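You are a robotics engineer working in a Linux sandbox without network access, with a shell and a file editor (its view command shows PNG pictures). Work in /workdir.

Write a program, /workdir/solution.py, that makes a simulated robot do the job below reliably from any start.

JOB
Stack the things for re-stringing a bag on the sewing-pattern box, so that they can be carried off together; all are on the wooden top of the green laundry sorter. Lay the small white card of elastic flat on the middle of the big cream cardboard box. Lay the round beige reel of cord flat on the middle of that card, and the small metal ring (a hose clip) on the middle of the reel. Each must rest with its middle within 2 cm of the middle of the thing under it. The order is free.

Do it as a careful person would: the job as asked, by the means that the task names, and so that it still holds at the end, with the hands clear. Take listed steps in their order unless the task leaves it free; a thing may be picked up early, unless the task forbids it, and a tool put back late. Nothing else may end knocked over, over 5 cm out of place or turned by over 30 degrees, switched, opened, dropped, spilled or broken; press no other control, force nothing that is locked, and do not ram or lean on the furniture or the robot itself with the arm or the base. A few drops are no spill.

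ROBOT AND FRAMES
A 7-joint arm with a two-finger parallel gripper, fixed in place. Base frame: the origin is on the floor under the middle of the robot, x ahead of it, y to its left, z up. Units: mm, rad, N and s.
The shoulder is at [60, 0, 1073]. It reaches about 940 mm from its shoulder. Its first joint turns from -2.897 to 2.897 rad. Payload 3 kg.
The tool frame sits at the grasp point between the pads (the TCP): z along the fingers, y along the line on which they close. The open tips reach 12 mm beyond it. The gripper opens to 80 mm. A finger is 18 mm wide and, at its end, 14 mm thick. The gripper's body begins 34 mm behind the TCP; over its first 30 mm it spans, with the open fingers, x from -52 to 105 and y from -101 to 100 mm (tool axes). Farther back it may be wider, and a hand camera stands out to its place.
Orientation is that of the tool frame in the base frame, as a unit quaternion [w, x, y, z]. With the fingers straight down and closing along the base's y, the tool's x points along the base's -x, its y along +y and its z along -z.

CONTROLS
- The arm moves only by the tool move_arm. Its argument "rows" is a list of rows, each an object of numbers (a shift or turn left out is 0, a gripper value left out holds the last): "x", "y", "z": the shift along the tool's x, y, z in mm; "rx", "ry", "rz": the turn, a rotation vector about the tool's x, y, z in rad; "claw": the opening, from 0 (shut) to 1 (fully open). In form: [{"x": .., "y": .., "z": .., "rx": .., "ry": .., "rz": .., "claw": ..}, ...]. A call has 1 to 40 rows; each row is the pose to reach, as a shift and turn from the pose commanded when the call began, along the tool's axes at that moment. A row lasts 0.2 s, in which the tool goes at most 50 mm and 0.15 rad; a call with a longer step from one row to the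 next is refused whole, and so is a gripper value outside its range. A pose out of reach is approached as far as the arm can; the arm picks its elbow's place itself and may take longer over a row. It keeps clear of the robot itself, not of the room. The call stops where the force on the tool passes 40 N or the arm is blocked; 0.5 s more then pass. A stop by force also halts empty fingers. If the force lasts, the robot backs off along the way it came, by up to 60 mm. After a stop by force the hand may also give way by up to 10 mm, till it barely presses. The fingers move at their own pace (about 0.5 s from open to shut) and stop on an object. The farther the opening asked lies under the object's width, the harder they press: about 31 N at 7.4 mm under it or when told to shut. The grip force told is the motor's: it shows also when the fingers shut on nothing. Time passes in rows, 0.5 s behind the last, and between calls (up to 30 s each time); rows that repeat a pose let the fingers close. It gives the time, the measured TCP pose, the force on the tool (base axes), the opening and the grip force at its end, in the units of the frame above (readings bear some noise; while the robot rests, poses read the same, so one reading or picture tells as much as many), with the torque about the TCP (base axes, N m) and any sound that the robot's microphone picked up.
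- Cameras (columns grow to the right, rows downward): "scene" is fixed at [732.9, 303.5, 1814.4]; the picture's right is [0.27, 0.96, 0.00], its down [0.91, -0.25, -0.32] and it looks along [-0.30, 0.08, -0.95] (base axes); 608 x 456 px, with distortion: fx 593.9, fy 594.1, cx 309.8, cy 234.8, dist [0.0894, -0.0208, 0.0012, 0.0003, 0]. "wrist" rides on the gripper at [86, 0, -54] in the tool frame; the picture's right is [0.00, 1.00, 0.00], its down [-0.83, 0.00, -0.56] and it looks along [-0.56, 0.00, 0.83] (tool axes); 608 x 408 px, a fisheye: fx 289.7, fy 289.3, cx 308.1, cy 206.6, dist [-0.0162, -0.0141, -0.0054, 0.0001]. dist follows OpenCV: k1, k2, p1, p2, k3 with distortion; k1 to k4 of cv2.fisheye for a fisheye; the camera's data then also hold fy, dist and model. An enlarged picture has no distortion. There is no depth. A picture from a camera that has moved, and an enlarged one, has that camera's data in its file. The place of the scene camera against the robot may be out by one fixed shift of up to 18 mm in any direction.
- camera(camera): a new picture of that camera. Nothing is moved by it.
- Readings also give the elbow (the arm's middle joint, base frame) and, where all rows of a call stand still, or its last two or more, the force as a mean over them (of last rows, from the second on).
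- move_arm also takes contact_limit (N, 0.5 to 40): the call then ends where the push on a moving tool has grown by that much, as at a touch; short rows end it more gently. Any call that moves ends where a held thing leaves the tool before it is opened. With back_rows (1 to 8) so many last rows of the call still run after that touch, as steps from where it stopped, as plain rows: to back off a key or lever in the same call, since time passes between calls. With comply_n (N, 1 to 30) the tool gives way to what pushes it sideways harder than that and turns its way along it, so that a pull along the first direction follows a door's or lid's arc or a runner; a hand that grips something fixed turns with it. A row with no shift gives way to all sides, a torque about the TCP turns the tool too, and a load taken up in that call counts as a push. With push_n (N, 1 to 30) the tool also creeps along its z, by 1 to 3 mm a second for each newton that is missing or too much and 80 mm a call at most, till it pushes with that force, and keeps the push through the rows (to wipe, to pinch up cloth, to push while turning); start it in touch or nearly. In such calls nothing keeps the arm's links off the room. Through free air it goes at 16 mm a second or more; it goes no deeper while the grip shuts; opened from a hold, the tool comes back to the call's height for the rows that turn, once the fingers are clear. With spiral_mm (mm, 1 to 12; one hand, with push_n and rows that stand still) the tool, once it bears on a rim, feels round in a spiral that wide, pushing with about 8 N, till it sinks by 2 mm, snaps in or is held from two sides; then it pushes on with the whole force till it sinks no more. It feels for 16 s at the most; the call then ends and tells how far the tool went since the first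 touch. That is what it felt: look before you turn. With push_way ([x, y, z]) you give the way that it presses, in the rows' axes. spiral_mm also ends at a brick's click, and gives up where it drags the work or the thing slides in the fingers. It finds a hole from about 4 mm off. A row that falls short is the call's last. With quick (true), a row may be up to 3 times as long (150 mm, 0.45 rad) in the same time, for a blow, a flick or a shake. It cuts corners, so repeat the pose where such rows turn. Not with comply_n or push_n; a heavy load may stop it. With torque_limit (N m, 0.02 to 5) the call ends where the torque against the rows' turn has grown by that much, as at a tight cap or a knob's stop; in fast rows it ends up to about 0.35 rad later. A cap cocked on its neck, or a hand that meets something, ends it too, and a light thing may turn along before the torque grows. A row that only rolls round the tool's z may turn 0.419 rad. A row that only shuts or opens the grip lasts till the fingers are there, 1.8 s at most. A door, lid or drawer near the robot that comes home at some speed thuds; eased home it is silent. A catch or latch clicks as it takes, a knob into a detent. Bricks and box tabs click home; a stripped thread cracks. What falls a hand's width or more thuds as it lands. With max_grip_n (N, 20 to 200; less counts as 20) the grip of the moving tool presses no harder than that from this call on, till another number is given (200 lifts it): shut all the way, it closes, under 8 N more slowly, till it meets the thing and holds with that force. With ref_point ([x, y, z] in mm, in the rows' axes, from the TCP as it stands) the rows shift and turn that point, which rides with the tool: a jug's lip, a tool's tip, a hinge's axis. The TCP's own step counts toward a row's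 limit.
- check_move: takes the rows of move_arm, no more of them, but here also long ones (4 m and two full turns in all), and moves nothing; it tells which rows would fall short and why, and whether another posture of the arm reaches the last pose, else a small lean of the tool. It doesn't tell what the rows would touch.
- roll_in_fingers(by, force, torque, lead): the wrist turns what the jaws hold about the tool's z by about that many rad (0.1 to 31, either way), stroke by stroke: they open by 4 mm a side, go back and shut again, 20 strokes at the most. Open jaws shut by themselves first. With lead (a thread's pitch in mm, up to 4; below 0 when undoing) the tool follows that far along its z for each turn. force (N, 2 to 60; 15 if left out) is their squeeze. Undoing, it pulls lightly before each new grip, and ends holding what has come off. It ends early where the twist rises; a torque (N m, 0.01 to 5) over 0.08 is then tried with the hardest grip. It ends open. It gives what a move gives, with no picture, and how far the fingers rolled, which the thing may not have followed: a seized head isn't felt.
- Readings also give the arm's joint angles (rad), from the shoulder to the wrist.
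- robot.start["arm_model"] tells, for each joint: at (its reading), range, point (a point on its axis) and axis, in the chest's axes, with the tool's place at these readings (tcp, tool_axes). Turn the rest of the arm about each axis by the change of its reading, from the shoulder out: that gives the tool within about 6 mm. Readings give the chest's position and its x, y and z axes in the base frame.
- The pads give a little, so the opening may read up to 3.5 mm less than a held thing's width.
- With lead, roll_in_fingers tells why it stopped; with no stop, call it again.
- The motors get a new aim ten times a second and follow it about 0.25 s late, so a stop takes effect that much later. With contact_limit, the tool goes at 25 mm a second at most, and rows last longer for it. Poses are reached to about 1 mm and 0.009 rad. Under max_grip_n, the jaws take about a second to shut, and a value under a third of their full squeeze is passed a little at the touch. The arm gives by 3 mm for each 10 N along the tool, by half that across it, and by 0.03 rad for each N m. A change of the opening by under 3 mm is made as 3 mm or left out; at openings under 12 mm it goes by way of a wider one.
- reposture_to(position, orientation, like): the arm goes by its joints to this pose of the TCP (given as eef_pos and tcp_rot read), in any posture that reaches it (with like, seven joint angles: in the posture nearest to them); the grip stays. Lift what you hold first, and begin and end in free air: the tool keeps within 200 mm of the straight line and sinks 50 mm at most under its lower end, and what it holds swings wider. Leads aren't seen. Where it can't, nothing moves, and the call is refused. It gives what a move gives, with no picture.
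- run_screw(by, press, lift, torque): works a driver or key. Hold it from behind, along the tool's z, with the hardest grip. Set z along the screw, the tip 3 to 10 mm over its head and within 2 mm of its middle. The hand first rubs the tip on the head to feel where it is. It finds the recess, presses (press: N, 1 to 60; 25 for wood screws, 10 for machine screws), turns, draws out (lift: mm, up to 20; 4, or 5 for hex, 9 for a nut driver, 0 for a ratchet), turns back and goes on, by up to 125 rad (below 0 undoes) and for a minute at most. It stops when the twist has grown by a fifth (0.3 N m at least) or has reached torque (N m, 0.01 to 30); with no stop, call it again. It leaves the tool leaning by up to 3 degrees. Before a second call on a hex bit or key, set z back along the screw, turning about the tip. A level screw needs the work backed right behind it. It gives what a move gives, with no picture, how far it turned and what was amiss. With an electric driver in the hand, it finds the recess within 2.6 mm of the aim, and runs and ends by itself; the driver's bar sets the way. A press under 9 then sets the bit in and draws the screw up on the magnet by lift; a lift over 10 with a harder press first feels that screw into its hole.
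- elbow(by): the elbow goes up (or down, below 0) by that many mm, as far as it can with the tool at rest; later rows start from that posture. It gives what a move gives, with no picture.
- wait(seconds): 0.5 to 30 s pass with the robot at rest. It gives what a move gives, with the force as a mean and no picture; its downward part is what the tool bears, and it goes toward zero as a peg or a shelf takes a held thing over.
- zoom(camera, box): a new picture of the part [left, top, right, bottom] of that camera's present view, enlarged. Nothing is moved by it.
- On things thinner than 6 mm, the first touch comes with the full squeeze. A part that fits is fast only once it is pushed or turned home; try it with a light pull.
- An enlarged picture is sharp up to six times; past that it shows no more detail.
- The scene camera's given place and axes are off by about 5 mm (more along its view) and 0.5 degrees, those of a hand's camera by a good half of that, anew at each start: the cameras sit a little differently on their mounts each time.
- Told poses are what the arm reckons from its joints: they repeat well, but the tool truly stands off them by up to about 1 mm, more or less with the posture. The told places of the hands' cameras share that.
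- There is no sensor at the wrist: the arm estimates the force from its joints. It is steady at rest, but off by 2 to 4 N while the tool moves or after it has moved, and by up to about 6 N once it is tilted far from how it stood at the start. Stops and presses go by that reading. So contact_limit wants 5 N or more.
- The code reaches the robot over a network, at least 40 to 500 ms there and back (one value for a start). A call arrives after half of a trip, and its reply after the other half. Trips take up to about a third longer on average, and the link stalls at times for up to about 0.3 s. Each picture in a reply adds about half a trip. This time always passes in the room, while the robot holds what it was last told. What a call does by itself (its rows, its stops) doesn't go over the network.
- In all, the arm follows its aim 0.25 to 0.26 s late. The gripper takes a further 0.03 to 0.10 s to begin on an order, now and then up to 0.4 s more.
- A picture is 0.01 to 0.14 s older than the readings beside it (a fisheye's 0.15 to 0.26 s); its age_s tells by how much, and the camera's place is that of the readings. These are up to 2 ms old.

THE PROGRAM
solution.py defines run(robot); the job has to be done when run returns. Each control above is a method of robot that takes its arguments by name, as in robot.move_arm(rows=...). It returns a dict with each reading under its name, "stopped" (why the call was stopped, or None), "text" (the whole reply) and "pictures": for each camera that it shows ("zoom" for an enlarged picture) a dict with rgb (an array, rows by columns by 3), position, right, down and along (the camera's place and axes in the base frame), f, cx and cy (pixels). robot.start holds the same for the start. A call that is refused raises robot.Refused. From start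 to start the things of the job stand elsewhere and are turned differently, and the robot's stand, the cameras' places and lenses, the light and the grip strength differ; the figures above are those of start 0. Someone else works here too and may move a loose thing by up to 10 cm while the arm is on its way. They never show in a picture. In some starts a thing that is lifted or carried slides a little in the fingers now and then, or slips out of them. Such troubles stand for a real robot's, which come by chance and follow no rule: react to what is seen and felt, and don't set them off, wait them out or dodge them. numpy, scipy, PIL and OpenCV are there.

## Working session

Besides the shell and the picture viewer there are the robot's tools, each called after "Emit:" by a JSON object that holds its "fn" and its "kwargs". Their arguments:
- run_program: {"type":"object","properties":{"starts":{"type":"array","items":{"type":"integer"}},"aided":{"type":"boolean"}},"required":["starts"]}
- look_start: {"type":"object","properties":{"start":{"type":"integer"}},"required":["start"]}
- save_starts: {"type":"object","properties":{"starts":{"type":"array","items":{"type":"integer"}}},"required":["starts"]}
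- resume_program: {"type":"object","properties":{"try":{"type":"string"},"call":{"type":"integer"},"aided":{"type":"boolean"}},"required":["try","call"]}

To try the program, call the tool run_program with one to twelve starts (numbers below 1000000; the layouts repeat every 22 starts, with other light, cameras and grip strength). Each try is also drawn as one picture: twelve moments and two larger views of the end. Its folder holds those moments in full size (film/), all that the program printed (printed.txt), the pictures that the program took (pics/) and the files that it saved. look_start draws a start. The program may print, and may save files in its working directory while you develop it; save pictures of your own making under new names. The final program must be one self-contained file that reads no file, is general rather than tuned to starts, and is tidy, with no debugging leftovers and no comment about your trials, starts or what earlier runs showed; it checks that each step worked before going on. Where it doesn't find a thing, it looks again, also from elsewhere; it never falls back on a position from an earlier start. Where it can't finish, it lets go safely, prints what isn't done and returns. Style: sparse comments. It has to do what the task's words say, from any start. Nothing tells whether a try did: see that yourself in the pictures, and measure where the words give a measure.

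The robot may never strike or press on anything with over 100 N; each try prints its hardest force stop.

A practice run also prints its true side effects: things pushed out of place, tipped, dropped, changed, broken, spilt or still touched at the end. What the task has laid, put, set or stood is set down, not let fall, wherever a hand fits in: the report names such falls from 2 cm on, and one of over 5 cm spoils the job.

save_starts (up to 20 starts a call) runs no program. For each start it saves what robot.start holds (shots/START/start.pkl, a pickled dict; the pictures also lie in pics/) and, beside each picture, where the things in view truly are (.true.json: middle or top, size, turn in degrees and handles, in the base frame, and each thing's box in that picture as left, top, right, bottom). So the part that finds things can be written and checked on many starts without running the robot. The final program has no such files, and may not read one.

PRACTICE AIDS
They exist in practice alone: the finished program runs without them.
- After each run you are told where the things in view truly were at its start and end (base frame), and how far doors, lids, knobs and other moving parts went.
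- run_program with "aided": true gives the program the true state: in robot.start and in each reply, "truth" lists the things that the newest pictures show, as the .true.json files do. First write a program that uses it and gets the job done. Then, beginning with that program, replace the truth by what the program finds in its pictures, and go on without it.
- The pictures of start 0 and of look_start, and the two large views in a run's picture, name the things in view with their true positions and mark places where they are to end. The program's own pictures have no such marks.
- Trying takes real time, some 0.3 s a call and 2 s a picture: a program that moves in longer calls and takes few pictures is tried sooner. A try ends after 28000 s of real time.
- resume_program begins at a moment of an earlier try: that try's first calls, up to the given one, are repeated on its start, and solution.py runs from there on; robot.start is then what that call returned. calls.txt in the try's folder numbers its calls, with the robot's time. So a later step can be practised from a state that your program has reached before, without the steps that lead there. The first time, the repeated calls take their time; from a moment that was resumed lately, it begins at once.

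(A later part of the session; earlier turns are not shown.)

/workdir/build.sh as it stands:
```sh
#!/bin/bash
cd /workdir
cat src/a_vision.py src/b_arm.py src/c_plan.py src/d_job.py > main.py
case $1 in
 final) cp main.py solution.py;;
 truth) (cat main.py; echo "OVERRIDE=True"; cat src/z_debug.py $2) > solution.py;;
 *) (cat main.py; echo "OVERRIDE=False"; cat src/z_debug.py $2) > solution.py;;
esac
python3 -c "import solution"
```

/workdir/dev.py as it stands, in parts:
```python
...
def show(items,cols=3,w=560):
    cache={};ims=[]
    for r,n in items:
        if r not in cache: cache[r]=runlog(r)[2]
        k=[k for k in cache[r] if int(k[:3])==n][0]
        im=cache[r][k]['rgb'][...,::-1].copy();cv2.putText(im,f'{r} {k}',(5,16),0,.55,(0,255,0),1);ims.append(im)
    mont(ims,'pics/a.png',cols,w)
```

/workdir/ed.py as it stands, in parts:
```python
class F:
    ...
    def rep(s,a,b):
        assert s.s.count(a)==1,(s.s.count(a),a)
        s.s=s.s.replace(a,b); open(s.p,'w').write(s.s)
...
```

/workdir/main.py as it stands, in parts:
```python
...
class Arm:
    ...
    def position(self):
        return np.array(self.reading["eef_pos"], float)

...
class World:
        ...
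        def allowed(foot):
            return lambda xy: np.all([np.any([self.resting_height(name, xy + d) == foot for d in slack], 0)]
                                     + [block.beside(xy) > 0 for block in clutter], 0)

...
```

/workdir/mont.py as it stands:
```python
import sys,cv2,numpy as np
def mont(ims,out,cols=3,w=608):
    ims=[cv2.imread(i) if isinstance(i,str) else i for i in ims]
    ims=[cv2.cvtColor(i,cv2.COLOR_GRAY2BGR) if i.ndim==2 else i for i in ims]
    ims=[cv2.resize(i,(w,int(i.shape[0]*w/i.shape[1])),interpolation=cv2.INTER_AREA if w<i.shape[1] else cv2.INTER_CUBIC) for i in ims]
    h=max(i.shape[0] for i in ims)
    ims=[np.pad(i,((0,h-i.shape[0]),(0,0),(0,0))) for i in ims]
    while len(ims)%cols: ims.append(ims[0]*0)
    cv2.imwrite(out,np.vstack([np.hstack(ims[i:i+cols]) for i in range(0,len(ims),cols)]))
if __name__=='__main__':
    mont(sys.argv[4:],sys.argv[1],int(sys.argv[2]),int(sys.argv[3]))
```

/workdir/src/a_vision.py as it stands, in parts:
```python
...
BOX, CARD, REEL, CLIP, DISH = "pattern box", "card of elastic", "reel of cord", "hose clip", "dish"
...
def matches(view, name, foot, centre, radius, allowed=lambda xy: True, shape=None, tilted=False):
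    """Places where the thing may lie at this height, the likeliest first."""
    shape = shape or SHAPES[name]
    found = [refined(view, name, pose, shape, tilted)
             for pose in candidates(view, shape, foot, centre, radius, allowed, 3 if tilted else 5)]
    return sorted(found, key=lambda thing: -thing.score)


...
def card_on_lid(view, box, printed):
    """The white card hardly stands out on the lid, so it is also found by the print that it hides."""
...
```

```bash
cd /workdir && cat src/d_job.py
```

```text
# ---------------------------------------------------------------- the job

NEARBY = 130.0  # how far round its last place a thing is first looked for
WELL_CENTRED, CENTRED = 11.0, 16.0
GRIP_FORCE = {CARD: 20.0, REEL: 30.0, CLIP: 25.0}
TOUCH_FORCE, BUMP_FORCE, JAM_FORCE = 6.0, 10.0, 15.0
MOST_STEPS = 20


class Job:
    def __init__(self, robot):
        self.robot = robot
        self.arm = Arm(robot)
        self.world = World()
        self.planner = Planner(self.arm, self.world)
        self.things = self.world.things
        self.mount = np.zeros((2, 3))
        self.overviews = []
        self.hold = None
        self.laid = 0  # how many things lie in the stack on the box

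    # Looking

    def picture(self, camera):
        return self.robot.camera(camera=camera)["pictures"][camera]

    def enlarged(self, camera, view, thing, radius):
        middle = at_height(thing.xy, thing.top)
        size = np.array(view.open.shape[::-1])
        half = np.clip(radius / view.pixel_size(middle), size[0] / 12, size[1] / 3)
        centre = np.clip(view.pixels(middle), half, size - half)
        box = [int(v) for v in (*(centre - half), *(centre + half))]
        return self.robot.zoom(camera=camera, box=box)["pictures"]["zoom"]

    def wrist_view(self, picture=None):
        tool = self.arm.rotation
        parts = [surface([[(a - 3, b + 3) for a, b in box]], 20) for box in finger_boxes(self.arm.opening) + HAND_BODY]
        if self.hold:
            parts.append(self.hold.points(4))
        view = View(picture or self.picture("wrist")).remounted(*tool.apply(self.mount))
        return view.without([tool.apply(part) + self.arm.position for part in parts])

    def look_for(self, name, view, centre=None, radius=NEARBY):
        """Find a thing in a wrist picture; the small clip is confirmed in enlargements."""
        if name != CLIP:
            return self.world.refind(view, name, radius, centre)
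        known = [self.things[CLIP]] if centre is None else []
        centre = known[0].xy if known else centre
        for spot in itertools.chain(known, self.world.clip_spots(view, centre, radius)):
            if self.world.refind(self.wrist_view(self.enlarged("wrist", view, spot, 55)), CLIP, 35, spot.xy):
                return self.things[CLIP]
        return None

    def look_in_scene(self, name, view):
        """Find a thing roughly, anywhere in a scene picture."""
        centre = self.things[BOX].xy
        if name != CLIP:
            return self.world.refind(view, name, 700, centre)
        for spot in self.world.search(view, CLIP, centre, 700, CLIP_SPOT)[:8]:
            if self.world.refind(View(self.enlarged("scene", view, spot, 50)), CLIP, 20, spot.xy):
                return self.things[CLIP]
        return None

    def stand_back(self, bearing):
        """A pose that leaves the scene camera a free view."""
        return np.array([*(self.arm.shoulder[:2] + 340 * unit(bearing)), SAFE_HEIGHT + 30, bearing, 0.0])

    def look_over(self, xy, turn=0.0):
        """Take a picture from above this place, and bring its surroundings up to date."""
        self.travel(self.planner.overlook(xy, turn))
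        view = self.wrist_view()
        self.refresh(view, [BOX, DISH] + STACK[self.laid + 1:-1], 300)
        self.note_room(view)
        return view

    def refresh(self, view, names, within):
        for name in names:
            if name in self.things and length(self.things[name].xy - self.arm.position[:2]) < within:
                self.look_for(name, view)

    def note_room(self, view):
        self.overviews.append(view.without([thing.hull(5) for thing in self.things.values()]))
        worktop = self.world.worktop
        centre = worktop.point(SORTER_DEPTH / 2, worktop.along(self.arm.position[:2]))
        self.world.worktop = find_worktop(self.overviews[:12], centre,
                                          worktop.heading + np.radians(np.arange(-1.2, 1.3, 0.2)),
                                          np.arange(-30, 30) - SORTER_DEPTH / 2) or worktop
        self.world.cartons = find_cartons(self.overviews[-6:], self.world.worktop, centre)

    def survey(self):
        """Rough places of everything from the scene camera."""
        if self.arm.position[2] < SAFE_HEIGHT:
            self.rise(SAFE_HEIGHT - self.arm.position[2])
        view = View(self.robot.start["pictures"]["scene"])
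        aim = view.position + view.axes[2] * (SORTER_HEIGHT - view.position[2]) / view.axes[2, 2]
        for side in (0, -1, 1):
            if side:
                self.arm.move(self.stand_back(self.arm.bearing(aim) + 0.8 * side))
                view = View(self.picture("scene"))
            found = matches(view, BOX, SORTER_HEIGHT, aim[:2], 650)
            if found and found[0].score > 0:
                break
        else:
            raise Lost(f"the {BOX} is nowhere to be seen")
        box = self.things[BOX] = found[0]
        headings = self.arm.bearing(box.xy) + np.radians(np.arange(-80, 80, 0.5))
        self.world.worktop = find_worktop([view], box.xy, headings, np.arange(-SORTER_DEPTH, 0))
        if self.world.worktop is None:
            raise Lost("the edges of the sorter's top do not show")
        self.world.cartons = find_cartons([view], self.world.worktop, box.xy)
        for name in (DISH, CARD, REEL, CLIP):
            self.look_in_scene(name, view.without([thing.hull() for thing in self.things.values()]))

    def calibrate(self):
        """Above the bare lid: find how the wrist camera sits, and note the lid's print."""
        for turn in (0.0, 0.5, -0.5, 1.0, -1.0):
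            self.travel(self.planner.overlook(self.things[BOX].xy, turn))
            view = self.wrist_view()
            found = matches(view, BOX, SORTER_HEIGHT, self.things[BOX].xy, NEARBY)
            if not found:
                continue
            mount = mounting_error(view, self.arm.position, self.arm.rotation, self.arm.opening, found[0])
            if mount is None:
                continue
            view = view.remounted(*self.arm.rotation.apply(mount))
            box = self.look_for(BOX, view)
            if box and self.arm.is_at(self.planner.overlook(box.xy, turn), 60, np.pi):
                self.mount, self.world.printed = mount, lid_print(view, box)
                self.overviews.append(view.without([box.hull(5)]))
                self.look_over(self.world.worktop.point(30.0, self.world.worktop.along(box.xy)))
                return
        raise Lost(f"the wrist camera does not show the {BOX}")

    def inspect(self, name, xy, turn=0.0, radius=NEARBY):
        """Look for a thing from above this place."""
        view = self.look_over(xy, turn)
        expected = name in self.things and length(self.things[name].xy - xy) < 30
        if self.look_for(name, view, None if expected else xy, radius):
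            return True
        lump = name in self.world.fallen and self.world.on_edge(view, name, xy)
        if not lump:
            return False
        bearing = self.arm.bearing(lump.xy)
        turn = np.copysign(1.7, bearing - self.world.worktop.heading)
        view = self.look_over(lump.xy + CAMERA_PLACE[0] * unit(bearing + turn), turn)
        thing = self.look_for(name, view, lump.xy, 40) or self.world.on_edge(view, name, lump.xy)
        if thing:
            self.things[name] = thing
        return bool(thing)

    def locate(self, name):
        """Get a near sight of a thing: where it was, where the scene camera shows it, or anywhere."""
        for turn in (0.0, 1.2, -1.2):
            if name in self.things and self.inspect(name, self.things[name].xy, turn):
                return
        worktop = self.world.worktop
        for side in (-1, 1):
            self.travel(self.stand_back(worktop.heading + 0.6 * side))
            if self.look_in_scene(name, View(self.picture("scene"))) and self.inspect(name, self.things[name].xy):
                return
        if name != BOX:
            self.world.fallen.add(name)
        for along, depth in combinations(np.arange(-450, 451, 180), (100, 280)):
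            if self.inspect(name, worktop.point(depth, along + worktop.along(self.arm.shoulder[:2])), radius=170):
                return
        raise Lost(f"the {name} is nowhere to be seen")

    # Moving

    def travel(self, goal):
        for corner in self.planner.route(goal, self.hold):
            if self.arm.is_at(corner, 2.5, 0.02):
                continue
            step = np.clip(self.planner.room(corner, self.hold), 10, 30 if self.hold else 40)
            stopped = self.arm.move(corner, step)
            self.check_hold()
            if stopped or not self.arm.is_at(corner, 15, 0.1):
                raise Trouble(f"the arm did not get where it was sent ({stopped})")

    def lower_to(self, pose, step, force):
        """Go down to the pose; True if a touch, near it or felt twice at the same height, ended that."""
        for _ in range(6):
            before = self.arm.position[2]
            stopped = self.arm.move(pose, step, contact_limit=force)
            self.check_hold()
            if not stopped:
                return False
            if before - self.arm.position[2] < 2 or self.arm.position[2] - pose[2] < 7:
                break
        return True

    def come_down(self, pose, step, force, goal, overshoot=0.0):
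        """Lower the empty hand on its way to the goal, and remember the goal if something is in the way."""
        self.lower_to(raised(pose, -overshoot), step, force)
        if self.arm.position[2] > pose[2] + 3:
            self.planner.failed.append(goal)
            raise Trouble("the hand met something on its way down")

    def rise(self, by):
        self.arm.move(raised(self.arm.pose, by), 12)
        self.check_hold()

    def check_hold(self):
        if self.hold and not self.arm.grips(2 * self.hold.thing.shape.half[0]):
            lost, self.hold = self.hold.at(self.arm.pose), None
            foot = max(self.world.resting_height(lost.name, lost.xy), SORTER_HEIGHT)
            self.things[lost.name] = replace(lost, foot=foot, on_edge=False)
            self.world.fallen.add(lost.name)
            raise Trouble(f"the {lost.name} is not in the fingers")

    # Handling

    def hover(self, name, xy, foot):
        """Bring the hand over the pose in which to take a thing, choosing it anew from nearer; returns it."""
        for looks in range(6):
            grasp = self.planner.grasp(self.things[name], xy, foot)[0]
            if grasp is None:
                raise Trouble(f"the hand does not fit round the {name}")
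            settled = looks and self.arm.is_at(raised(grasp, HOVER), 15, 0.2)
            self.travel(raised(grasp, HOVER))
            if settled or self.things[name].on_edge:
                return grasp
            view = self.wrist_view()
            self.refresh(view, [BOX], 260)
            if not self.look_for(name, view):
                self.doubt(grasp, f"the {name} does not show where it was")
        raise Trouble(f"the {name} does not keep still")

    def check_unmoved(self, thing, goal):
        now = None if thing.on_edge else self.world.refind(self.wrist_view(), thing.name, NEARBY)
        if now and length(now.xy - thing.xy) > 6:
            self.doubt(goal, f"the {thing.name} has been moved")

    def doubt(self, goal, reason):
        """Break off to look again from above, unless that has already led back to the same pose."""
        if not self.planner.failures(goal):
            self.planner.failed.append(goal)
            raise Trouble(reason)

    def pick(self, name, xy, foot):
        """Take a thing in a way that lets the hand set it down at that place."""
        self.arm.set_opening(approach_opening(self.things[name]))
        grasp = self.hover(name, xy, foot)
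        thing = self.things[name]
        self.come_down(raised(grasp, min(thing.shape.height, 38) + 6), 5, BUMP_FORCE, grasp)
        self.check_unmoved(thing, grasp)
        if pinches_elastic(thing, grasp[3]):
            self.come_down(grasp, 1.5, TOUCH_FORCE, grasp, overshoot=4)
        else:
            self.come_down(grasp, 3, TOUCH_FORCE, grasp)
        self.arm.set_opening(0, max_grip_n=GRIP_FORCE[name])
        self.hold = Hold(thing, self.arm.pose)
        del self.things[name]
        self.check_hold()
        self.rise(25)

    def slide_free(self, name, xy, foot):
        """Draw a thing out of a narrow place with one fingertip."""
        thing = self.things[name]
        plan = self.planner.slide(thing, xy, foot)
        if plan is None:
            raise Lost(f"the hand cannot get at the {name}")
        start, end = plan
        self.arm.set_opening(FULL_OPENING)
        self.travel(raised(start, HOVER))
        self.come_down(raised(start, 12), 5, BUMP_FORCE, start)
        self.check_unmoved(thing, start)
        self.come_down(start, 1.5, TOUCH_FORCE, start, overshoot=5)
        start[2] = end[2] = self.arm.position[2] - 2
        self.arm.move(start)
        self.arm.move(end, 4, contact_limit=JAM_FORCE)
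        self.things[name] = replace(thing, xy=thing.xy + self.arm.position[:2] - start[:2])
        self.rise(SET_DOWN_HOVER)

    def touch_down(self, pose):
        """Lower the held thing until it bears on something."""
        give = 15 if self.hold.thing.on_edge else 6
        self.travel(raised(pose, 16))
        if not self.lower_to(raised(pose, -give), 1.5, TOUCH_FORCE) and self.arm.position[2] < pose[2] - give + 1.5:
            raise Trouble(f"nothing bears the {self.hold.thing.name}")

    def release(self, foot):
        thing, self.hold = self.hold.at(self.arm.pose), None
        self.things[thing.name] = replace(thing, foot=foot, on_edge=False)
        self.arm.set_opening(approach_opening(thing))
        self.rise(SET_DOWN_HOVER)

    def sees_base(self, name, view):
        """Whether the top of the stack shows in this picture."""
        if not self.look_for(BOX, view) or not (name == BOX or self.look_for(name, view)):
            return False
        if name != BOX and not self.is_centred(name, CENTRED):
            raise Trouble(f"the {name} has been moved")
        return True

    def lay_on(self, under):
        name, looked_from_above = self.hold.thing.name, False
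        for looks in range(8):
            target = self.things[under]
            pose, cost = self.planner.set_down(self.hold, target.xy, target.top, self.arm.pose[3])
            if not np.isfinite(cost):
                raise Trouble(f"the {name} cannot be brought to the {under} in this grip")
            if looks and self.arm.is_at(raised(pose, SET_DOWN_HOVER), 12, 0.2):
                self.touch_down(pose)
                if not self.sees_base(under, self.wrist_view()) or length(self.things[under].xy - target.xy) < 8:
                    self.release(target.top)
                    self.laid += 1
                    return
                self.rise(SET_DOWN_HOVER)
                continue
            self.travel(raised(pose, SET_DOWN_HOVER))
            if not self.sees_base(under, self.wrist_view()) and not looked_from_above:
                looked_from_above = True
                if not self.sees_base(under, self.look_over(self.things[BOX].xy)):
                    raise Trouble(f"the {under} is no longer where it was")
        raise Trouble(f"the {under} does not keep still")

    def put_aside(self, spots):
        for xy in spots:
            pose, cost = self.planner.set_down(self.hold, xy, SORTER_HEIGHT, self.arm.pose[3])
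            if np.isfinite(cost):
                self.travel(raised(pose, SET_DOWN_HOVER))
                self.touch_down(pose)
                self.release(SORTER_HEIGHT)
                return
        raise Trouble(f"there is no room to put the {self.hold.thing.name} down")

    def move_aside(self, name):
        """Lay a thing flat on a free part of the worktop."""
        spots = self.world.free_spots(self.things[name])[:18:3]
        for xy in spots:
            if self.planner.grasp(self.things[name], xy, SORTER_HEIGHT)[0] is not None:
                self.pick(name, xy, SORTER_HEIGHT)
                self.put_aside([xy])
                return
        self.slide_free(name, spots[0], SORTER_HEIGHT)

    def let_go(self):
        """Get the hand empty and clear without dropping anything."""
        try:
            if self.hold:
                self.rise(20)
                self.put_aside(self.world.free_spots(self.hold.thing))
        except Trouble as trouble:
            print(f"Could not put it aside: {trouble}.")
        if self.hold:
            pose = self.arm.pose
            self.arm.move(raised(pose, SORTER_HEIGHT - self.hold.at(pose).foot - 3), 3, contact_limit=BUMP_FORCE)
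            self.release(self.hold.at(self.arm.pose).foot)
        self.rise(np.clip(SAFE_HEIGHT - self.arm.position[2], 0, 40))

    # Stacking

    def is_centred(self, name, within):
        thing, under = self.things[name], self.things[STACK[STACK.index(name) - 1]]
        return abs(thing.foot - under.top) < 2 and length(thing.xy - under.xy) < within

    def check_stack(self):
        """Look at the stack, and count as laid only what lies well in it."""
        unseen = [name for name in STACK[:self.laid + 1] if name != CARD or self.laid == 1]  # the reel hides it
        for turn in (0.0, 0.8, -0.8):
            self.travel(self.planner.overlook(self.things[BOX].xy, turn))
            view = self.wrist_view()
            if self.look_for(BOX, view):
                unseen = [name for name in unseen if name != BOX and not self.look_for(name, view)]
            if not unseen:
                break
        self.note_room(view)
        if BOX in unseen:
            self.locate(BOX)
            raise Trouble(f"the {BOX} was not where it had been")
        for level, name in enumerate(STACK[1:self.laid + 1]):
            if name in unseen or not self.is_centred(name, CENTRED if level + 1 < self.laid else WELL_CENTRED):
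                self.world.fallen.update(unseen)
                self.laid = level
                raise Trouble(f"the {name} does not lie well on the {STACK[level]}")

    def advance(self):
        """Lay the next thing on the stack, or first deal with what hinders that."""
        under, name, *later = STACK[self.laid:]
        in_the_way = [t for t in self.world.riders(name) + self.world.riders(BOX) if t.name in later]
        if in_the_way:
            name = max(in_the_way, key=lambda t: t.foot).name
        self.locate(name)
        if any(carton.beside(self.things[name].xy) < 150 for carton in self.world.cartons):
            self.look_over(self.things[name].xy - 110 * unit(self.world.worktop.heading))
        thing, base = self.things[name], self.things[under]
        if in_the_way or thing.on_edge:
            self.move_aside(name)
        elif self.planner.grasp(thing, base.xy, base.top)[0] is None:
            self.slide_free(name, base.xy, base.top)
        else:
            self.pick(name, base.xy, base.top)
            self.lay_on(under)

    def stack(self):
        self.survey()
        self.calibrate()
        for _ in range(MOST_STEPS):
            try:
                if self.laid:
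                    self.check_stack()
                if self.laid == len(STACK) - 1:
                    return
                self.advance()
            except Lost:
                raise
            except Trouble as trouble:
                print(f"Trying again: {trouble}.")
                self.let_go()
        raise Trouble("too many tries")


def run(robot):
    job = Job(robot)
    try:
        job.stack()
        print("Done: the card, the reel and the hose clip are stacked on the box.")
    except (Trouble, robot.Refused) as trouble:
        job.let_go()
        print(f"Not done: {trouble}. Not known to be stacked: {', '.join(STACK[min(job.laid + 1, 3):])}.")
```

```bash
cd /workdir && cat src/z_debug.py && cat replay.py && cat lg.sh && cat ed.py && cat dev.py && ls; ls runs* | tail -40
```

```text
# ---- development only
import pickle, time, copy
_N={BOX:'pattern box',CARD:'elastic card',REEL:'cord reel',CLIP:'large hose clip',DISH:'trinket dish'}
_T={}; _LOG=[]; _PUR={}; _J=[]; _PICS=[]; _IM={}
np.set_printoptions(precision=1,suppress=True,linewidth=200)
class _Spy:
    def __init__(s,r):
        s.r=r; s.Refused=r.Refused; s.start=r.start; s.n=0; s.note(r.start)
    def note(s,o):
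        for t in o.get('truth',[]):
            if t['name']=='colour catcher box': _PUR[tuple(t['centre'])]=t
            if t['name'] in _T and t['name'] in _N.values() and not (_J and _J[0].hold and _N[_J[0].hold.thing.name]==t['name']) and np.abs(np.subtract(t['centre'],_T[t['name']]['centre'])).max()>8: print('   truth moved',t['name'],_T[t['name']]['centre'],t['centre'],t['yaw'],t['tilt'])
            _T[t['name']]=t
        for k,p in o.get('pictures',{}).items(): p['file']=f'{s.n:03d}_{k}'; _IM[p['file']]={**p,'rgb':cv2.imencode('.jpg',p['rgb'],[cv2.IMWRITE_JPEG_QUALITY,98,cv2.IMWRITE_JPEG_SAMPLING_FACTOR,cv2.IMWRITE_JPEG_SAMPLING_FACTOR_444])[1]}
    def __getattr__(s,k):
        def f(**a):
            o=getattr(s.r,k)(**a); s.n+=1; s.note(o); j=_J[0]
            if k=='move_arm':
                j.arm.reading=o; p=j.arm.pose
                print(f" {s.n} t{o['time']} mv{len(a['rows'])}",np.r_[p[:3],np.degrees(p[3:])],'F',o['ft_force'],'op',o['opening'],o['gripper_force'],'q7',o['joint angles'][6],round(j.arm.posture(p[None])[2][0],2),'st',j.arm.stretch(p[None])[0].round(),(o['stopped'] or '')[:90],[l for l in o['text'].split('\n') if 'sound' in l or 'heard' in l] or '')
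            elif k in('camera','zoom'):
                _PICS.append(dict(file=list(o['pictures'].values())[0]['file'],cam=a['camera'],reading={q:v for q,v in j.arm.reading.items() if q in('eef_pos','tcp_rot','opening','joint angles')},truth=copy.deepcopy(_T),hold=j.hold and vars(j.hold.at(j.arm.pose))))
                if j.hold and _N[j.hold.thing.name] in _T:
                    t=_T[_N[j.hold.thing.name]]; h=j.hold.at(j.arm.pose)
                    print('   held true-model',turned(t['centre'][:2]-h.xy,-j.arm.pose[3]),round(t['foot_top_z'][0]-h.foot,1),'tilt',t['tilt'])
            return o
        return f
_refind=World.refind
def _rf(s,view,name,radius,centre=None):
    rec=dict(file=view.lens.get('file'),open=np.packbits(view.open),name=name,radius=radius,centre=centre,position=view.position.copy(),axes=view.axes.copy(),things={k:dict(vars(v)) for k,v in s.things.items()},worktop=dict(vars(s.worktop)),cartons=[dict(vars(b)) for b in s.cartons],truth=copy.deepcopy(_T))
    _LOG.append(rec)
    r=_refind(s,view,name,radius,centre); t=_T.get(_N[name])
    m=f"   see {rec['file']} {name[:4]} "
    if r:
        m+=f"{r.xy} foot {r.foot:.0f} score {r.score:.2f}"
        if t: m+=f" ERR {r.xy-t['centre'][:2]} dz {r.foot-t['foot_top_z'][0]:.0f} dyaw {0 if name in (REEL,DISH) else wrapped(np.degrees(r.yaw)-t['yaw'],180):.0f}"
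    else: m+='NOT FOUND'
    print(m)
    if OVERRIDE and t:
        r=s.things[name]=Thing(name,np.array(t['centre'][:2]),t['foot_top_z'][0],np.radians(t['yaw']),1.)
    return r
World.refind=_rf
_fc=find_cartons
def find_cartons(views,worktop,centre):
    b=_fc(views,worktop,centre)
    m=f'   top {np.degrees(worktop.heading):.1f} {worktop.front:.0f} cartons '+' '.join(f'{x.xy}{x.half}' for x in b)
    if _PUR and b:
        c=np.vstack([t['centre'][:2]+turned(combinations([-55,55],[-20,20]),np.radians(t['yaw'])) for t in _PUR.values()])
        tb=[Block(np.array(t['centre'][:2]),np.radians(t['yaw']),(55,20),0) for t in _PUR.values()]
        m+=f' dist {min(x.beside(centre) for x in b):.0f} true {min(x.beside(centre) for x in tb):.0f} stickout {np.min([x.beside(c) for x in b],0).max():.0f}'
    print(m); return b
_oe=World.on_edge
def _on_edge(s,view,name,centre):
    r=_oe(s,view,name,centre); t=_T.get(_N[name]); print('lump',view.lens.get('file'),name[:4],r and (r.xy,round(np.degrees(r.yaw))),t and (t['centre'],t['yaw'],t['tilt'])); return r
World.on_edge=_on_edge
_sf=Job.slide_free
def _slide(s,name,*a):
    print('slide',name,s.things[name].xy); _sf(s,name,*a); print('slid to',s.things[name].xy)
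Job.slide_free=_slide
_ji=Job.__init__
def _init(s,r):
    _J.append(s); s.hold=None; _ji(s,r)
Job.__init__=_init
_run=run
def run(robot):
    import io,contextlib,traceback
    buf=io.StringIO()
    with contextlib.redirect_stdout(buf):
        try: _run(_Spy(robot))
        except Exception: print(traceback.format_exc().replace('\n ','\n.'))
    open('log.txt','w').write(buf.getvalue())
    pickle.dump((_LOG,_PICS,_IM),open('log.pkl','wb'))
    print('\n'.join(l[:150] for l in buf.getvalue().split('\n') if l and l[0]!=' '))
import os
os.environ['OMP_NUM_THREADS']='1';os.environ['OPENBLAS_NUM_THREADS']='1'
from t4 import *
from multiprocessing import Pool
cv2.setNumThreads(1)
def vw(I,l):
    v=View(I[l['file']]);v.position,v.axes=l['position'],l['axes'];v.open=np.unpackbits(l['open'])[:v.open.size].reshape(v.open.shape);return v
def wd(l,pr):
    W=World();W.worktop=Worktop(**l['worktop']);W.things.update({k:Thing(**t) for k,t in l['things'].items()});W.cartons=[Block(**b) for b in l['cartons']];W.printed=pr;W.fallen=set(l.get('fallen',()));return W
def one(r):
    L,P,I=runlog(r);pr=None;out=[]
    for l in L:
        n=l['name']
        if n==DISH or (pr is not None and n[:4] not in sys.argv[1]): continue
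        v=vw(I,l);W=wd(l,pr)
        if os.environ.get('FALLEN'): W.fallen={CARD,REEL,CLIP}
        f=W.refind(v,n,l['radius'],l['centre'])
        if pr is None and n==BOX and f: pr=lid_print(v,f)
        if N[n] not in l['truth'] or n[:4] not in sys.argv[1]: continue
        t=tt(l['truth'],n);far=v.position[2]>1500
        if n==CARD and W.riders(CARD): continue
        if f and (length(f.xy-t.xy)>(30 if far else 7) or abs(f.foot-t.foot)>3): out.append(('FALSE',r,l['file'],n[:4],(f.xy-t.xy).round(),round(f.foot-t.foot),round(f.score,2)))
        elif f: out.append(('ok',n[:4]+('T' if t.foot<870 else 'S'),f.score))
        elif length(t.xy-v.position[:2])<140 and 'zoom' not in l['file']: out.append(('MISS',r,l['file'],n[:4],'cam h',round(v.position[2]-t.top)))
    return out
if __name__=='__main__':
    R=sum(Pool(2).map(one,[os.path.basename(p) for g in sys.argv[2:] for p in sorted(glob.glob('runs/'+g))]),[])
    for k in('FALSE','MISS'):
        x=[x for x in R if x[0]==k];print(k,len(x))
        for y in x[:14]: print(' ',*y[1:])
    for k in sorted({x[1] for x in R if x[0]=='ok'}):
        s=np.sort([x[2] for x in R if x[0]=='ok' and x[1]==k]);print(k,len(s),s[:4],np.median(s).round(2))
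#!/bin/bash
# lg.sh run from to
sed -n "${2:-1},${3:-400}p" runs/$1/log.txt | sed 's/ q7 [-0-9. ]*st/ st/; s/stopped in row//; s/; the comm.*//; s/the force on the tool changed by as much as was asked/TOUCH/' | cut -c1-150
class F:
    def __init__(s,n): s.p=[f for f in __import__('glob').glob(f'/workdir/src/{n}*.py')][0]; s.s=open(s.p).read()
    def rep(s,a,b):
        assert s.s.count(a)==1,(s.s.count(a),a)
        s.s=s.s.replace(a,b); open(s.p,'w').write(s.s)
    def span(s,a,b,new):
        i=s.s.index(a);j=s.s.index(b,i)
        s.s=s.s[:i]+new+s.s[j:]; open(s.p,'w').write(s.s)
import json,pickle,glob,os,numpy as np,cv2
from mont import mont
def load(path):
    c=json.load(open(path[:-4]+'.json'))
    for k in ('position','right','down','along','dist'):
        if k in c: c[k]=np.array(c[k],float)
    c['rgb']=cv2.imread(path)[...,::-1].copy()
    return c
def truth(i):
    T={}
    for cam in ('scene','wrist'):
        for t in json.load(open(f'shots/{i}/pics/000_{cam}.true.json'))['things']:
            T.setdefault(t['name'],t)
    return T
def proj(c,P):
    d=P-c['position']
    x,y,z=d@c['right'],d@c['down'],d@c['along']
    k=c.get('dist')
    if c.get('model')=='fisheye':
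        r=np.hypot(x,y)+1e-9;t=np.arctan2(r,z);t2=t*t
        s=t*(1+t2*(k[0]+t2*(k[1]+t2*(k[2]+t2*k[3]))))/r;a,b=x*s,y*s
    else:
        a,b=x/z,y/z
        if k is not None:
            r=a*a+b*b;s=1+r*(k[0]+r*(k[1]+r*k[4]))
            a,b=a*s+2*k[2]*a*b+k[3]*(r+2*a*a),b*s+k[2]*(r+2*b*b)+2*k[3]*a*b
    return c['cx']+c['f']*a,c['cy']+c.get('fy',c['f'])*b
def ortho(c,ctr,yaw,hx,hy,S):
    x,y=np.meshgrid(np.arange(-hx,hx,1/S),np.arange(hy,-hy,-1/S))
    P=np.stack([ctr[0]+x*np.cos(yaw)-y*np.sin(yaw),ctr[1]+x*np.sin(yaw)+y*np.cos(yaw),x*0+ctr[2]],-1)
    u,v=proj(c,P)
    return cv2.remap(c['rgb'][...,::-1].copy(),u.astype('f4'),v.astype('f4'),cv2.INTER_LINEAR)
def grid(im,hx,hy,S,step):
    g=im.copy()
    for t in range(-(hx//step)*step,hx,step): cv2.line(g,(int((t+hx)*S),0),(int((t+hx)*S),2000),(0,255,0),1); cv2.putText(im,str(t),(int((t+hx)*S),12),0,.4,(0,255,255))
    for t in range(-(hy//step)*step,hy,step): cv2.line(g,(0,int((hy-t)*S)),(2000,int((hy-t)*S)),(0,255,0),1); cv2.putText(im,str(t),(0,int((hy-t)*S)),0,.4,(0,255,255))
    return cv2.addWeighted(im,.7,g,.3,0)
def runlog(r):
    L,P,I=pickle.load(open(f'runs/{r}/log.pkl','rb'))
    for p in I.values(): p['rgb']=cv2.imdecode(p['rgb'],1)
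    return L,P,I
def show(items,cols=3,w=560):
    cache={};ims=[]
    for r,n in items:
        if r not in cache: cache[r]=runlog(r)[2]
        k=[k for k in cache[r] if int(k[:3])==n][0]
        im=cache[r][k]['rgb'][...,::-1].copy();cv2.putText(im,f'{r} {k}',(5,16),0,.55,(0,255,0),1);ims.append(im)
    mont(ims,'pics/a.png',cols,w)
build.sh
cal.pkl
dev.py
ed.py
hand.py
lg.sh
main.py
mont.py
pics
replay.py
runs
shots
solution.py
src
src_v2
start0
t1.py
t2.py
t3.py
t4.py
t5.py
t6.py
t7.py
t8.py
t9.py
002_start5
003_start5
004_start0
004_start3
005_start1
005_start4
005_start7
005_start9
006_start1
007_start0
007_start1
007_start2
008_start3
008_start4
008_start5
008_start7
008_start9
009_start6
010_start10
010_start23
010_start6
011_start11
011_start24
011_start25
011_start8
012_start5
012_start6
012_start7
012_start9
```

```bash
cd /workdir && python3 - <<'E'
from ed import F
f=F('c_')
f.rep('''            if 0 < foot < view.position[2] - 30:
                found += matches(view, name, foot, centre, radius, allowed(foot), shape, tilted)
            if name == CARD and foot == self.things[BOX].top and self.printed is not None and not tilted:
                found += card_on_lid(view, self.things[BOX], self.printed)
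''','''            on_lid = name == CARD and foot == self.things[BOX].top
            if not 0 < foot < view.position[2] - (60 if on_lid else 30):
                continue
            if name in self.fallen or not on_lid:
                found += matches(view, name, foot, centre, radius, allowed(foot), shape, tilted)
            if on_lid and self.printed is not None and not tilted:
                found += card_on_lid(view, self.things[BOX], self.printed)
''')
f=F('a_')
f.rep("if (hidden > 0).sum() < 12 or view.position[2] < box.top + 60:","if (hidden > 0).sum() < 12:")
E
./build.sh dev && time python3 replay.py card '012*' '008*'
```

```text
FALSE 3
  012_start9 069_wrist card [19. 16.] 0 0.04
  008_start5 058_wrist card [-79.  80.] -70 0.02
  008_start9 014_wrist card [-9. -2.] 0 0.2
MISS 36
  012_start5 015_wrist card cam h 47
  012_start6 044_wrist card cam h 41
  012_start7 020_wrist card cam h 104
  012_start7 031_wrist card cam h 104
  012_start7 042_wrist card cam h 104
  012_start7 054_wrist card cam h 104
  012_start7 065_wrist card cam h 105
  012_start7 076_wrist card cam h 104
  012_start7 087_wrist card cam h 104
  012_start7 098_wrist card cam h 104
  012_start7 109_wrist card cam h 104
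  012_start7 120_wrist card cam h 105
  012_start7 131_wrist card cam h 104
  012_start7 142_wrist card cam h 104
cardS 52 [0.01 0.01 0.02 0.02] 0.21
cardT 121 [0.02 0.07 0.11 0.15] 0.21
real	4m24.080s
user	6m48.088s
sys	0m7.207s
```

```bash
cd /workdir && python3 -c "
from dev import *
show([('012_start9',69),('008_start5',58),('008_start9',14),('012_start7',20)],2,600)" && grep -n "069_wrist" runs/012_start9/log.txt | head; grep -n "^ 6[0-9] \|^ 7[0-9] \|see 0[67]" runs/012_start9/log.txt | cut -c1-130
```

```text
106:   see 069_wrist patt [372.7 520.1] foot 868 score 0.10 ERR [-1.3 -1.9] dz 0 dyaw 0
107:   see 069_wrist card [394.3 538.4] foot 938 score 0.04 ERR [19.3 15.4] dz 0 dyaw 3
108:   see 069_wrist reel [375.7 520.8] foot 948 score 0.32 ERR [-0.3 -2.2] dz 0 dyaw 0
109:   see 069_wrist dish [263.9 758.1] foot 868 score 0.42 ERR [-2.1 -2.9] dz 0 dyaw 0
111:   see 069_wrist patt [373.  520.7] foot 868 score 0.22 ERR [-1.  -1.3] dz 0 dyaw 0
112:   see 069_wrist reel [375.7 520.8] foot 948 score 0.32 ERR [-0.3 -2.2] dz 0 dyaw 0
94: 60 t141.0 mv14 [602.8 600.3 899.6  55.1  30. ] F [0.3, -1.7, 0.5] op 48.0 0.0 q7 0.087 -0.28 st 632.0  
95:   see 061_wrist hose [602.3 600.4] foot 868 score 0.00 ERR [-0.7 -1.6] dz 0 dyaw 3
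96: 62 t143.8 mv7 [601.3 599.9 884.2  55.1  30. ] F [-2.0, -1.8, -0.9] op 48.0 0.0 q7 0.087 -0.29 st 632.0  
97: 63 t145.5 mv3 [601.4 599.9 884.3  55.1  30. ] F [-1.9, -1.9, -0.8] op 26.5 26.5 q7 0.087 -0.29 st 632.0  
98: 64 t147.1 mv4 [601.2 600.  909.4  55.1  30. ] F [0.7, -3.1, -2.5] op 26.5 25.5 q7 0.086 -0.27 st 630.0  
99: 65 t150.0 mv10 [ 601.8  599.9 1009.3   55.1   30.1] F [-0.6, -2.8, -1.2] op 26.5 25.9 q7 0.038 -0.23 st 633.0  
100: 66 t152.8 mv10 [ 368.1  526.5 1008.4   54.9   30.1] F [-1.6, -1.4, -1.8] op 26.5 26.2 q7 0.367 0.2 st 437.0  
102:   see 067_wrist patt [372.3 522.4] foot 868 score 0.16 ERR [-1.7  0.4] dz 0 dyaw 0
103:   see 067_wrist reel NOT FOUND
104: 68 t156.1 mv6 [ 371.8  522.1 1073.3   58.9    0.1] F [-0.7, -1.1, 1.3] op 26.5 25.5 q7 0.082 0.0 st 560.0  
106:   see 069_wrist patt [372.7 520.1] foot 868 score 0.10 ERR [-1.3 -1.9] dz 0 dyaw 0
107:   see 069_wrist card [394.3 538.4] foot 938 score 0.04 ERR [19.3 15.4] dz 0 dyaw 3
108:   see 069_wrist reel [375.7 520.8] foot 948 score 0.32 ERR [-0.3 -2.2] dz 0 dyaw 0
109:   see 069_wrist dish [263.9 758.1] foot 868 score 0.42 ERR [-2.1 -2.9] dz 0 dyaw 0
111:   see 069_wrist patt [373.  520.7] foot 868 score 0.22 ERR [-1.  -1.3] dz 0 dyaw 0
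112:   see 069_wrist reel [375.7 520.8] foot 948 score 0.32 ERR [-0.3 -2.2] dz 0 dyaw 0
114: 70 t162.1 mv3 [ 371.6  522.  1093.    58.9    0.1] F [0.4, -1.8, -1.7] op 26.5 25.7 q7 0.075 0.0 st 567.0  
115: 71 t166.2 mv16 [ 475.6  470.5 1003.9   61.9   15.4] F [0.9, -1.6, 0.9] op 26.5 25.9 q7 -0.202 -0.32 st 501.0  
116: 72 t170.0 mv15 [571.2 421.7 918.7  65.4  30.1] F [-1.2, -1.0, -1.5] op 26.5 25.7 q7 -0.59 -1.11 st 505.0  
117: 73 t171.6 mv3 [571.  421.6 900.8  64.9  29.9] F [0.2, -1.6, -0.4] op 26.5 26.4 q7 -0.571 -1.12 st 505.0  
118: 74 t175.3 mv17 [571.4 421.5 884.4  64.8  30. ] F [1.0, -2.0, 0.6] op 26.5 26.4 q7 -0.578 -1.13 st 507.0 stopped in row 15: th
119: 75 t176.9 mv3 [571.4 421.5 884.3  64.8  30. ] F [1.1, -1.9, -0.1] op 48.4 0.1 q7 -0.578 -1.13 st 507.0  
120: 76 t178.6 mv4 [571.  421.6 919.1  64.8  29.9] F [-0.3, -3.6, -1.1] op 48.4 0.1 q7 -0.571 -1.09 st 504.0  
121: 77 t180.5 mv5 [571.3 421.7 958.8  65.   30.1] F [0.4, -1.6, -2.4] op 48.4 0.0 q7 -0.585 -1.02 st 503.0  
122: 78 t183.0 mv8 [ 372.6  521.4 1072.    58.8   -0. ] F [0.8, -2.1, 0.8] op 48.4 0.0 q7 0.101 0.0 st 559.0  
123:   see 079_wrist patt [373.  521.2] foot 868 score 0.21 ERR [-1.  -0.8] dz 0 dyaw 0
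124:   see 079_wrist card [376.1 522.6] foot 938 score 0.20 ERR [ 1.1 -0.4] dz 0 dyaw 2
125:   see 079_wrist reel [375.6 521.3] foot 948 score 0.31 ERR [-0.4 -1.7] dz 0 dyaw 0
```

View /workdir/pics/a.png

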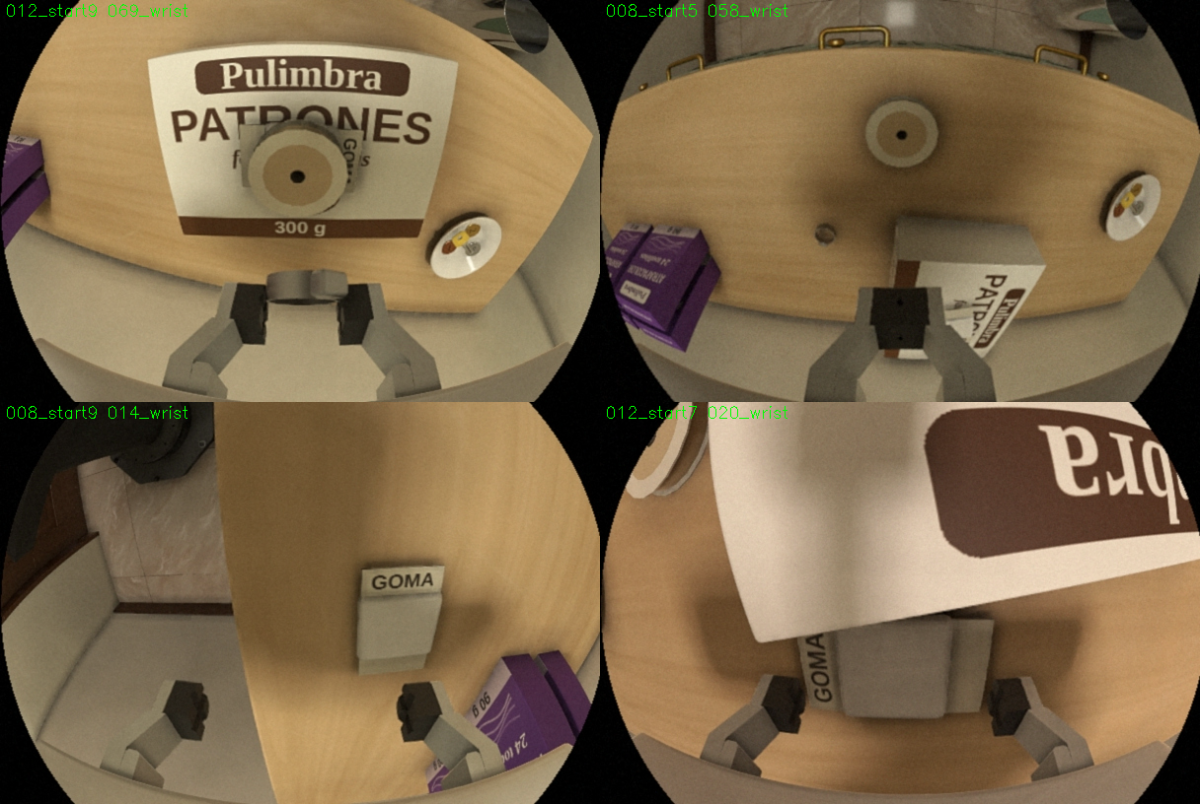

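Emit:
{"fn": "run_program", "kwargs": {"starts": [7,8,10,11,25,22], "aided": true}}

```text
start 7: the program ran to its end; ended at 158 s after 84 calls; force stops 0; side effects: none; picture: runs/013_start7/film.png
truly, at the start (base frame, mm): elastic card middle [398.0, 505.0, 873.0], turned 45.0 degrees; pattern box middle [516.0, 631.0, 903.0], turned 145.0 degrees; cord reel middle [369.0, 750.0, 878.0], turned 169.0 degrees; large hose clip middle [681.0, 498.0, 872.0], turned -108.0 degrees; colour catcher box middle [765.0, 327.0, 948.0], turned -45.0 degrees; colour catcher box middle [859.0, 239.0, 948.0], turned -42.0 degrees
truly, at the end (base frame, mm): elastic card middle [517.0, 631.0, 943.0], turned 46.0 degrees; pattern box middle [516.0, 631.0, 903.0], turned 145.0 degrees; cord reel middle [520.0, 630.0, 958.0], turned -61.0 degrees; large hose clip middle [521.0, 629.0, 972.0], turned -99.0 degrees; sorter middle drawer middle [513.0, 442.0, 751.0], slid to 0.0 (shut 0.0, open 257.0); coin middle [227.0, 807.0, 877.0], turned 155.0 degrees; door key middle [206.0, 813.0, 880.0], turned 105.0 degrees; colour catcher box middle [765.0, 327.0, 948.0], turned -45.0 degrees; trinket dish middle [206.0, 812.0, 880.0], turned 75.0 degrees; coin middle [189.0, 796.0, 877.0], turned 75.0 degrees; colour catcher box middle [806.0, 366.0, 948.0], turned -43.0 degrees; sorter left drawer middle [248.0, 706.0, 751.0], slid to 0.0 (shut 0.0, open 257.0); coin middle [194.0, 832.0, 879.0], turned 114.0 degrees
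truly, parts that move: sorter middle drawer slides from 0 (shut) to 257 (open) mm: 0 at the start, 0 to 0 on the way, 0 at the end; sorter left drawer slides from 0 (shut) to 257 (open) mm: 0 at the start, 0 to 0 on the way, 0 at the end
Done: the card, the reel and the hose clip are stacked on the box.

start 8: the program ran to its end; ended at 156 s after 89 calls; force stops 0; side effects: none; picture: runs/013_start8/film.png
truly, at the start (base frame, mm): elastic card middle [694.0, 260.0, 873.0], turned 45.0 degrees; pattern box middle [508.0, 440.0, 903.0], turned 122.0 degrees; cord reel middle [334.0, 590.0, 878.0], turned -43.0 degrees; large hose clip middle [718.0, 455.0, 872.0], turned 145.0 degrees
truly, at the end (base frame, mm): elastic card middle [508.0, 441.0, 943.0], turned 45.0 degrees; pattern box middle [508.0, 440.0, 903.0], turned 122.0 degrees; cord reel middle [508.0, 440.0, 958.0], turned -44.0 degrees; large hose clip middle [508.0, 442.0, 972.0], turned 152.0 degrees; coin middle [342.0, 763.0, 877.0], turned 155.0 degrees; colour catcher box middle [871.0, 292.0, 948.0], turned -45.0 degrees; coin middle [304.0, 752.0, 877.0], turned 75.0 degrees; door key middle [320.0, 769.0, 880.0], turned 105.0 degrees; sorter left drawer middle [354.0, 671.0, 751.0], slid to 0.0 (shut 0.0, open 257.0); trinket dish middle [320.0, 769.0, 880.0], turned 75.0 degrees; colour catcher box middle [912.0, 331.0, 948.0], turned -43.0 degrees; coin middle [309.0, 788.0, 879.0], turned 114.0 degrees
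truly, parts that move: sorter middle drawer slides from 0 (shut) to 257 (open) mm: 0 at the start, 0 to 0 on the way, 0 at the end; sorter left drawer slides from 0 (shut) to 257 (open) mm: 0 at the start, 0 to 0 on the way, 0 at the end; sorter right drawer slides from 0 (shut) to 257 (open) mm: 0 at the start, 0 to 0 on the way, 0 at the end
Trying again: the hand met something on its way down.
Done: the card, the reel and the hose clip are stacked on the box.

start 10: the program ran to its end; ended at 269 s after 132 calls; force stops 0; side effects: none; picture: runs/013_start10/film.png
truly, at the start (base frame, mm): elastic card middle [657.0, 507.0, 873.0], turned 45.0 degrees; pattern box middle [342.0, 568.0, 903.0], turned -127.0 degrees; cord reel middle [162.0, 668.0, 878.0], turned 68.0 degrees; large hose clip middle [528.0, 359.0, 872.0], turned 42.0 degrees
truly, at the end (base frame, mm): elastic card middle [343.0, 569.0, 943.0], turned 44.0 degrees; pattern box middle [342.0, 568.0, 903.0], turned -127.0 degrees; cord reel middle [344.0, 567.0, 958.0], turned 68.0 degrees; large hose clip middle [344.0, 566.0, 972.0], turned 41.0 degrees; coin middle [214.0, 820.0, 877.0], turned 155.0 degrees; coin middle [176.0, 810.0, 877.0], turned 75.0 degrees; door key middle [192.0, 826.0, 880.0], turned 105.0 degrees; trinket dish middle [192.0, 826.0, 880.0], turned 75.0 degrees; coin middle [181.0, 846.0, 879.0], turned 114.0 degrees; sorter middle drawer middle [513.0, 442.0, 751.0], slid to 0.0 (shut 0.0, open 257.0)
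truly, parts that move: sorter left drawer slides from 0 (shut) to 257 (open) mm: 0 at the start, 0 to 0 on the way, 0 at the end; sorter middle drawer slides from 0 (shut) to 257 (open) mm: 0 at the start, 0 to 0 on the way, 0 at the end; sorter right drawer slides from 0 (shut) to 257 (open) mm: 0 at the start, 0 to 0 on the way, 0 at the end
Trying again: the card of elastic is not in the fingers.
Trying again: the card of elastic is not in the fingers.
Trying again: the card of elastic has been moved.
Done: the card, the reel and the hose clip are stacked on the box.

start 11: the program ran to its end; ended at 136 s after 78 calls; force stops 0; side effects: none; picture: runs/013_start11/film.png
truly, at the start (base frame, mm): elastic card middle [583.0, 240.0, 873.0], turned 45.0 degrees; pattern box middle [501.0, 600.0, 903.0], turned 54.0 degrees; cord reel middle [335.0, 404.0, 878.0], turned -144.0 degrees; large hose clip middle [619.0, 463.0, 872.0], turned 90.0 degrees; coin middle [186.0, 729.0, 877.0], turned 75.0 degrees; door key middle [202.0, 745.0, 880.0], turned 105.0 degrees; trinket dish middle [202.0, 745.0, 880.0], turned 75.0 degrees; coin middle [224.0, 740.0, 877.0], turned 155.0 degrees; coin middle [191.0, 765.0, 879.0], turned 114.0 degrees
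truly, at the end (base frame, mm): elastic card middle [502.0, 600.0, 943.0], turned 95.0 degrees; pattern box middle [501.0, 600.0, 903.0], turned 54.0 degrees; cord reel middle [503.0, 600.0, 958.0], turned -153.0 degrees; large hose clip middle [504.0, 600.0, 972.0], turned 42.0 degrees; coin middle [224.0, 740.0, 877.0], turned 155.0 degrees; door key middle [202.0, 745.0, 880.0], turned 105.0 degrees; sorter middle drawer middle [513.0, 371.0, 751.0], slid to 0.0 (shut 0.0, open 257.0); trinket dish middle [202.0, 745.0, 880.0], turned 75.0 degrees; coin middle [186.0, 729.0, 877.0], turned 75.0 degrees; coin middle [191.0, 765.0, 879.0], turned 114.0 degrees; colour catcher box middle [765.0, 256.0, 948.0], turned -45.0 degrees; colour catcher box middle [806.0, 295.0, 948.0], turned -43.0 degrees
truly, parts that move: sorter middle drawer slides from 0 (shut) to 257 (open) mm: 0 at the start, 0 to 0 on the way, 0 at the end; sorter left drawer slides from 0 (shut) to 257 (open) mm: 0 at the start, 0 to 0 on the way, 0 at the end; sorter right drawer slides from 0 (shut) to 257 (open) mm: 0 at the start, 0 to 0 on the way, 0 at the end
Done: the card, the reel and the hose clip are stacked on the box.

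start 25: the program ran to its end; ended at 160 s after 93 calls; force stops 0; side effects: none; picture: runs/013_start25/film.png
truly, at the start (base frame, mm): elastic card middle [576.0, 301.0, 873.0], turned 45.0 degrees; pattern box middle [508.0, 639.0, 903.0], turned 96.0 degrees; cord reel middle [334.0, 494.0, 878.0], turned -133.0 degrees; large hose clip middle [762.0, 486.0, 872.0], turned 82.0 degrees; coin middle [258.0, 727.0, 877.0], turned 75.0 degrees; coin middle [297.0, 737.0, 877.0], turned 155.0 degrees; door key middle [275.0, 743.0, 880.0], turned 105.0 degrees; trinket dish middle [275.0, 743.0, 880.0], turned 75.0 degrees; coin middle [264.0, 763.0, 879.0], turned 114.0 degrees; sorter left drawer middle [319.0, 636.0, 751.0], slid to 0.0 (shut 0.0, open 257.0)
truly, at the end (base frame, mm): elastic card middle [516.0, 635.0, 943.0], turned 95.0 degrees; pattern box middle [509.0, 639.0, 903.0], turned 96.0 degrees; cord reel middle [518.0, 635.0, 958.0], turned -131.0 degrees; large hose clip middle [517.0, 635.0, 972.0], turned 80.0 degrees; coin middle [297.0, 737.0, 877.0], turned 155.0 degrees; door key middle [275.0, 743.0, 880.0], turned 105.0 degrees; trinket dish middle [275.0, 743.0, 880.0], turned 75.0 degrees; coin middle [258.0, 727.0, 877.0], turned 75.0 degrees; coin middle [264.0, 763.0, 879.0], turned 114.0 degrees
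truly, parts that move: sorter left drawer slides from 0 (shut) to 257 (open) mm: 0 at the start, 0 to 0 on the way, 0 at the end; sorter middle drawer slides from 0 (shut) to 257 (open) mm: 0 at the start, 0 to 0 on the way, 0 at the end; sorter right drawer slides from 0 (shut) to 257 (open) mm: 0 at the start, 0 to 0 on the way, 0 at the end
Trying again: the card of elastic is not in the fingers.
Trying again: the card of elastic is not in the fingers.
Done: the card, the reel and the hose clip are stacked on the box.

start 22: the program ran to its end; ended at 126 s after 71 calls; force stops 0; side effects: none; picture: runs/013_start22/film.png
truly, at the start (base frame, mm): elastic card middle [583.0, 233.0, 873.0], turned 45.0 degrees; pattern box middle [457.0, 445.0, 903.0], turned -146.0 degrees; cord reel middle [493.0, 665.0, 878.0], turned 21.0 degrees; large hose clip middle [683.0, 228.0, 872.0], turned 28.0 degrees; coin middle [299.0, 687.0, 877.0], turned 75.0 degrees; door key middle [315.0, 703.0, 880.0], turned 105.0 degrees; trinket dish middle [316.0, 703.0, 880.0], turned 75.0 degrees; coin middle [337.0, 697.0, 877.0], turned 155.0 degrees; coin middle [304.0, 723.0, 879.0], turned 114.0 degrees
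truly, at the end (base frame, mm): elastic card middle [457.0, 447.0, 943.0], turned 45.0 degrees; pattern box middle [457.0, 445.0, 903.0], turned -146.0 degrees; cord reel middle [458.0, 446.0, 958.0], turned 22.0 degrees; large hose clip middle [458.0, 446.0, 972.0], turned 29.0 degrees; coin middle [337.0, 697.0, 877.0], turned 155.0 degrees; coin middle [299.0, 687.0, 877.0], turned 75.0 degrees; door key middle [315.0, 703.0, 880.0], turned 105.0 degrees; trinket dish middle [316.0, 703.0, 880.0], turned 75.0 degrees; sorter middle drawer middle [583.0, 371.0, 751.0], slid to 0.0 (shut 0.0, open 257.0); coin middle [304.0, 723.0, 879.0], turned 114.0 degrees; sorter left drawer middle [319.0, 636.0, 751.0], slid to 0.0 (shut 0.0, open 257.0); colour catcher box middle [836.0, 256.0, 948.0], turned -45.0 degrees
truly, parts that move: sorter middle drawer slides from 0 (shut) to 257 (open) mm: 0 at the start, 0 to 0 on the way, 0 at the end; sorter left drawer slides from 0 (shut) to 257 (open) mm: 0 at the start, 0 to 0 on the way, 0 at the end; sorter right drawer slides from 0 (shut) to 257 (open) mm: 0 at the start, 0 to 0 on the way, 0 at the end
Done: the card, the reel and the hose clip are stacked on the box.
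```

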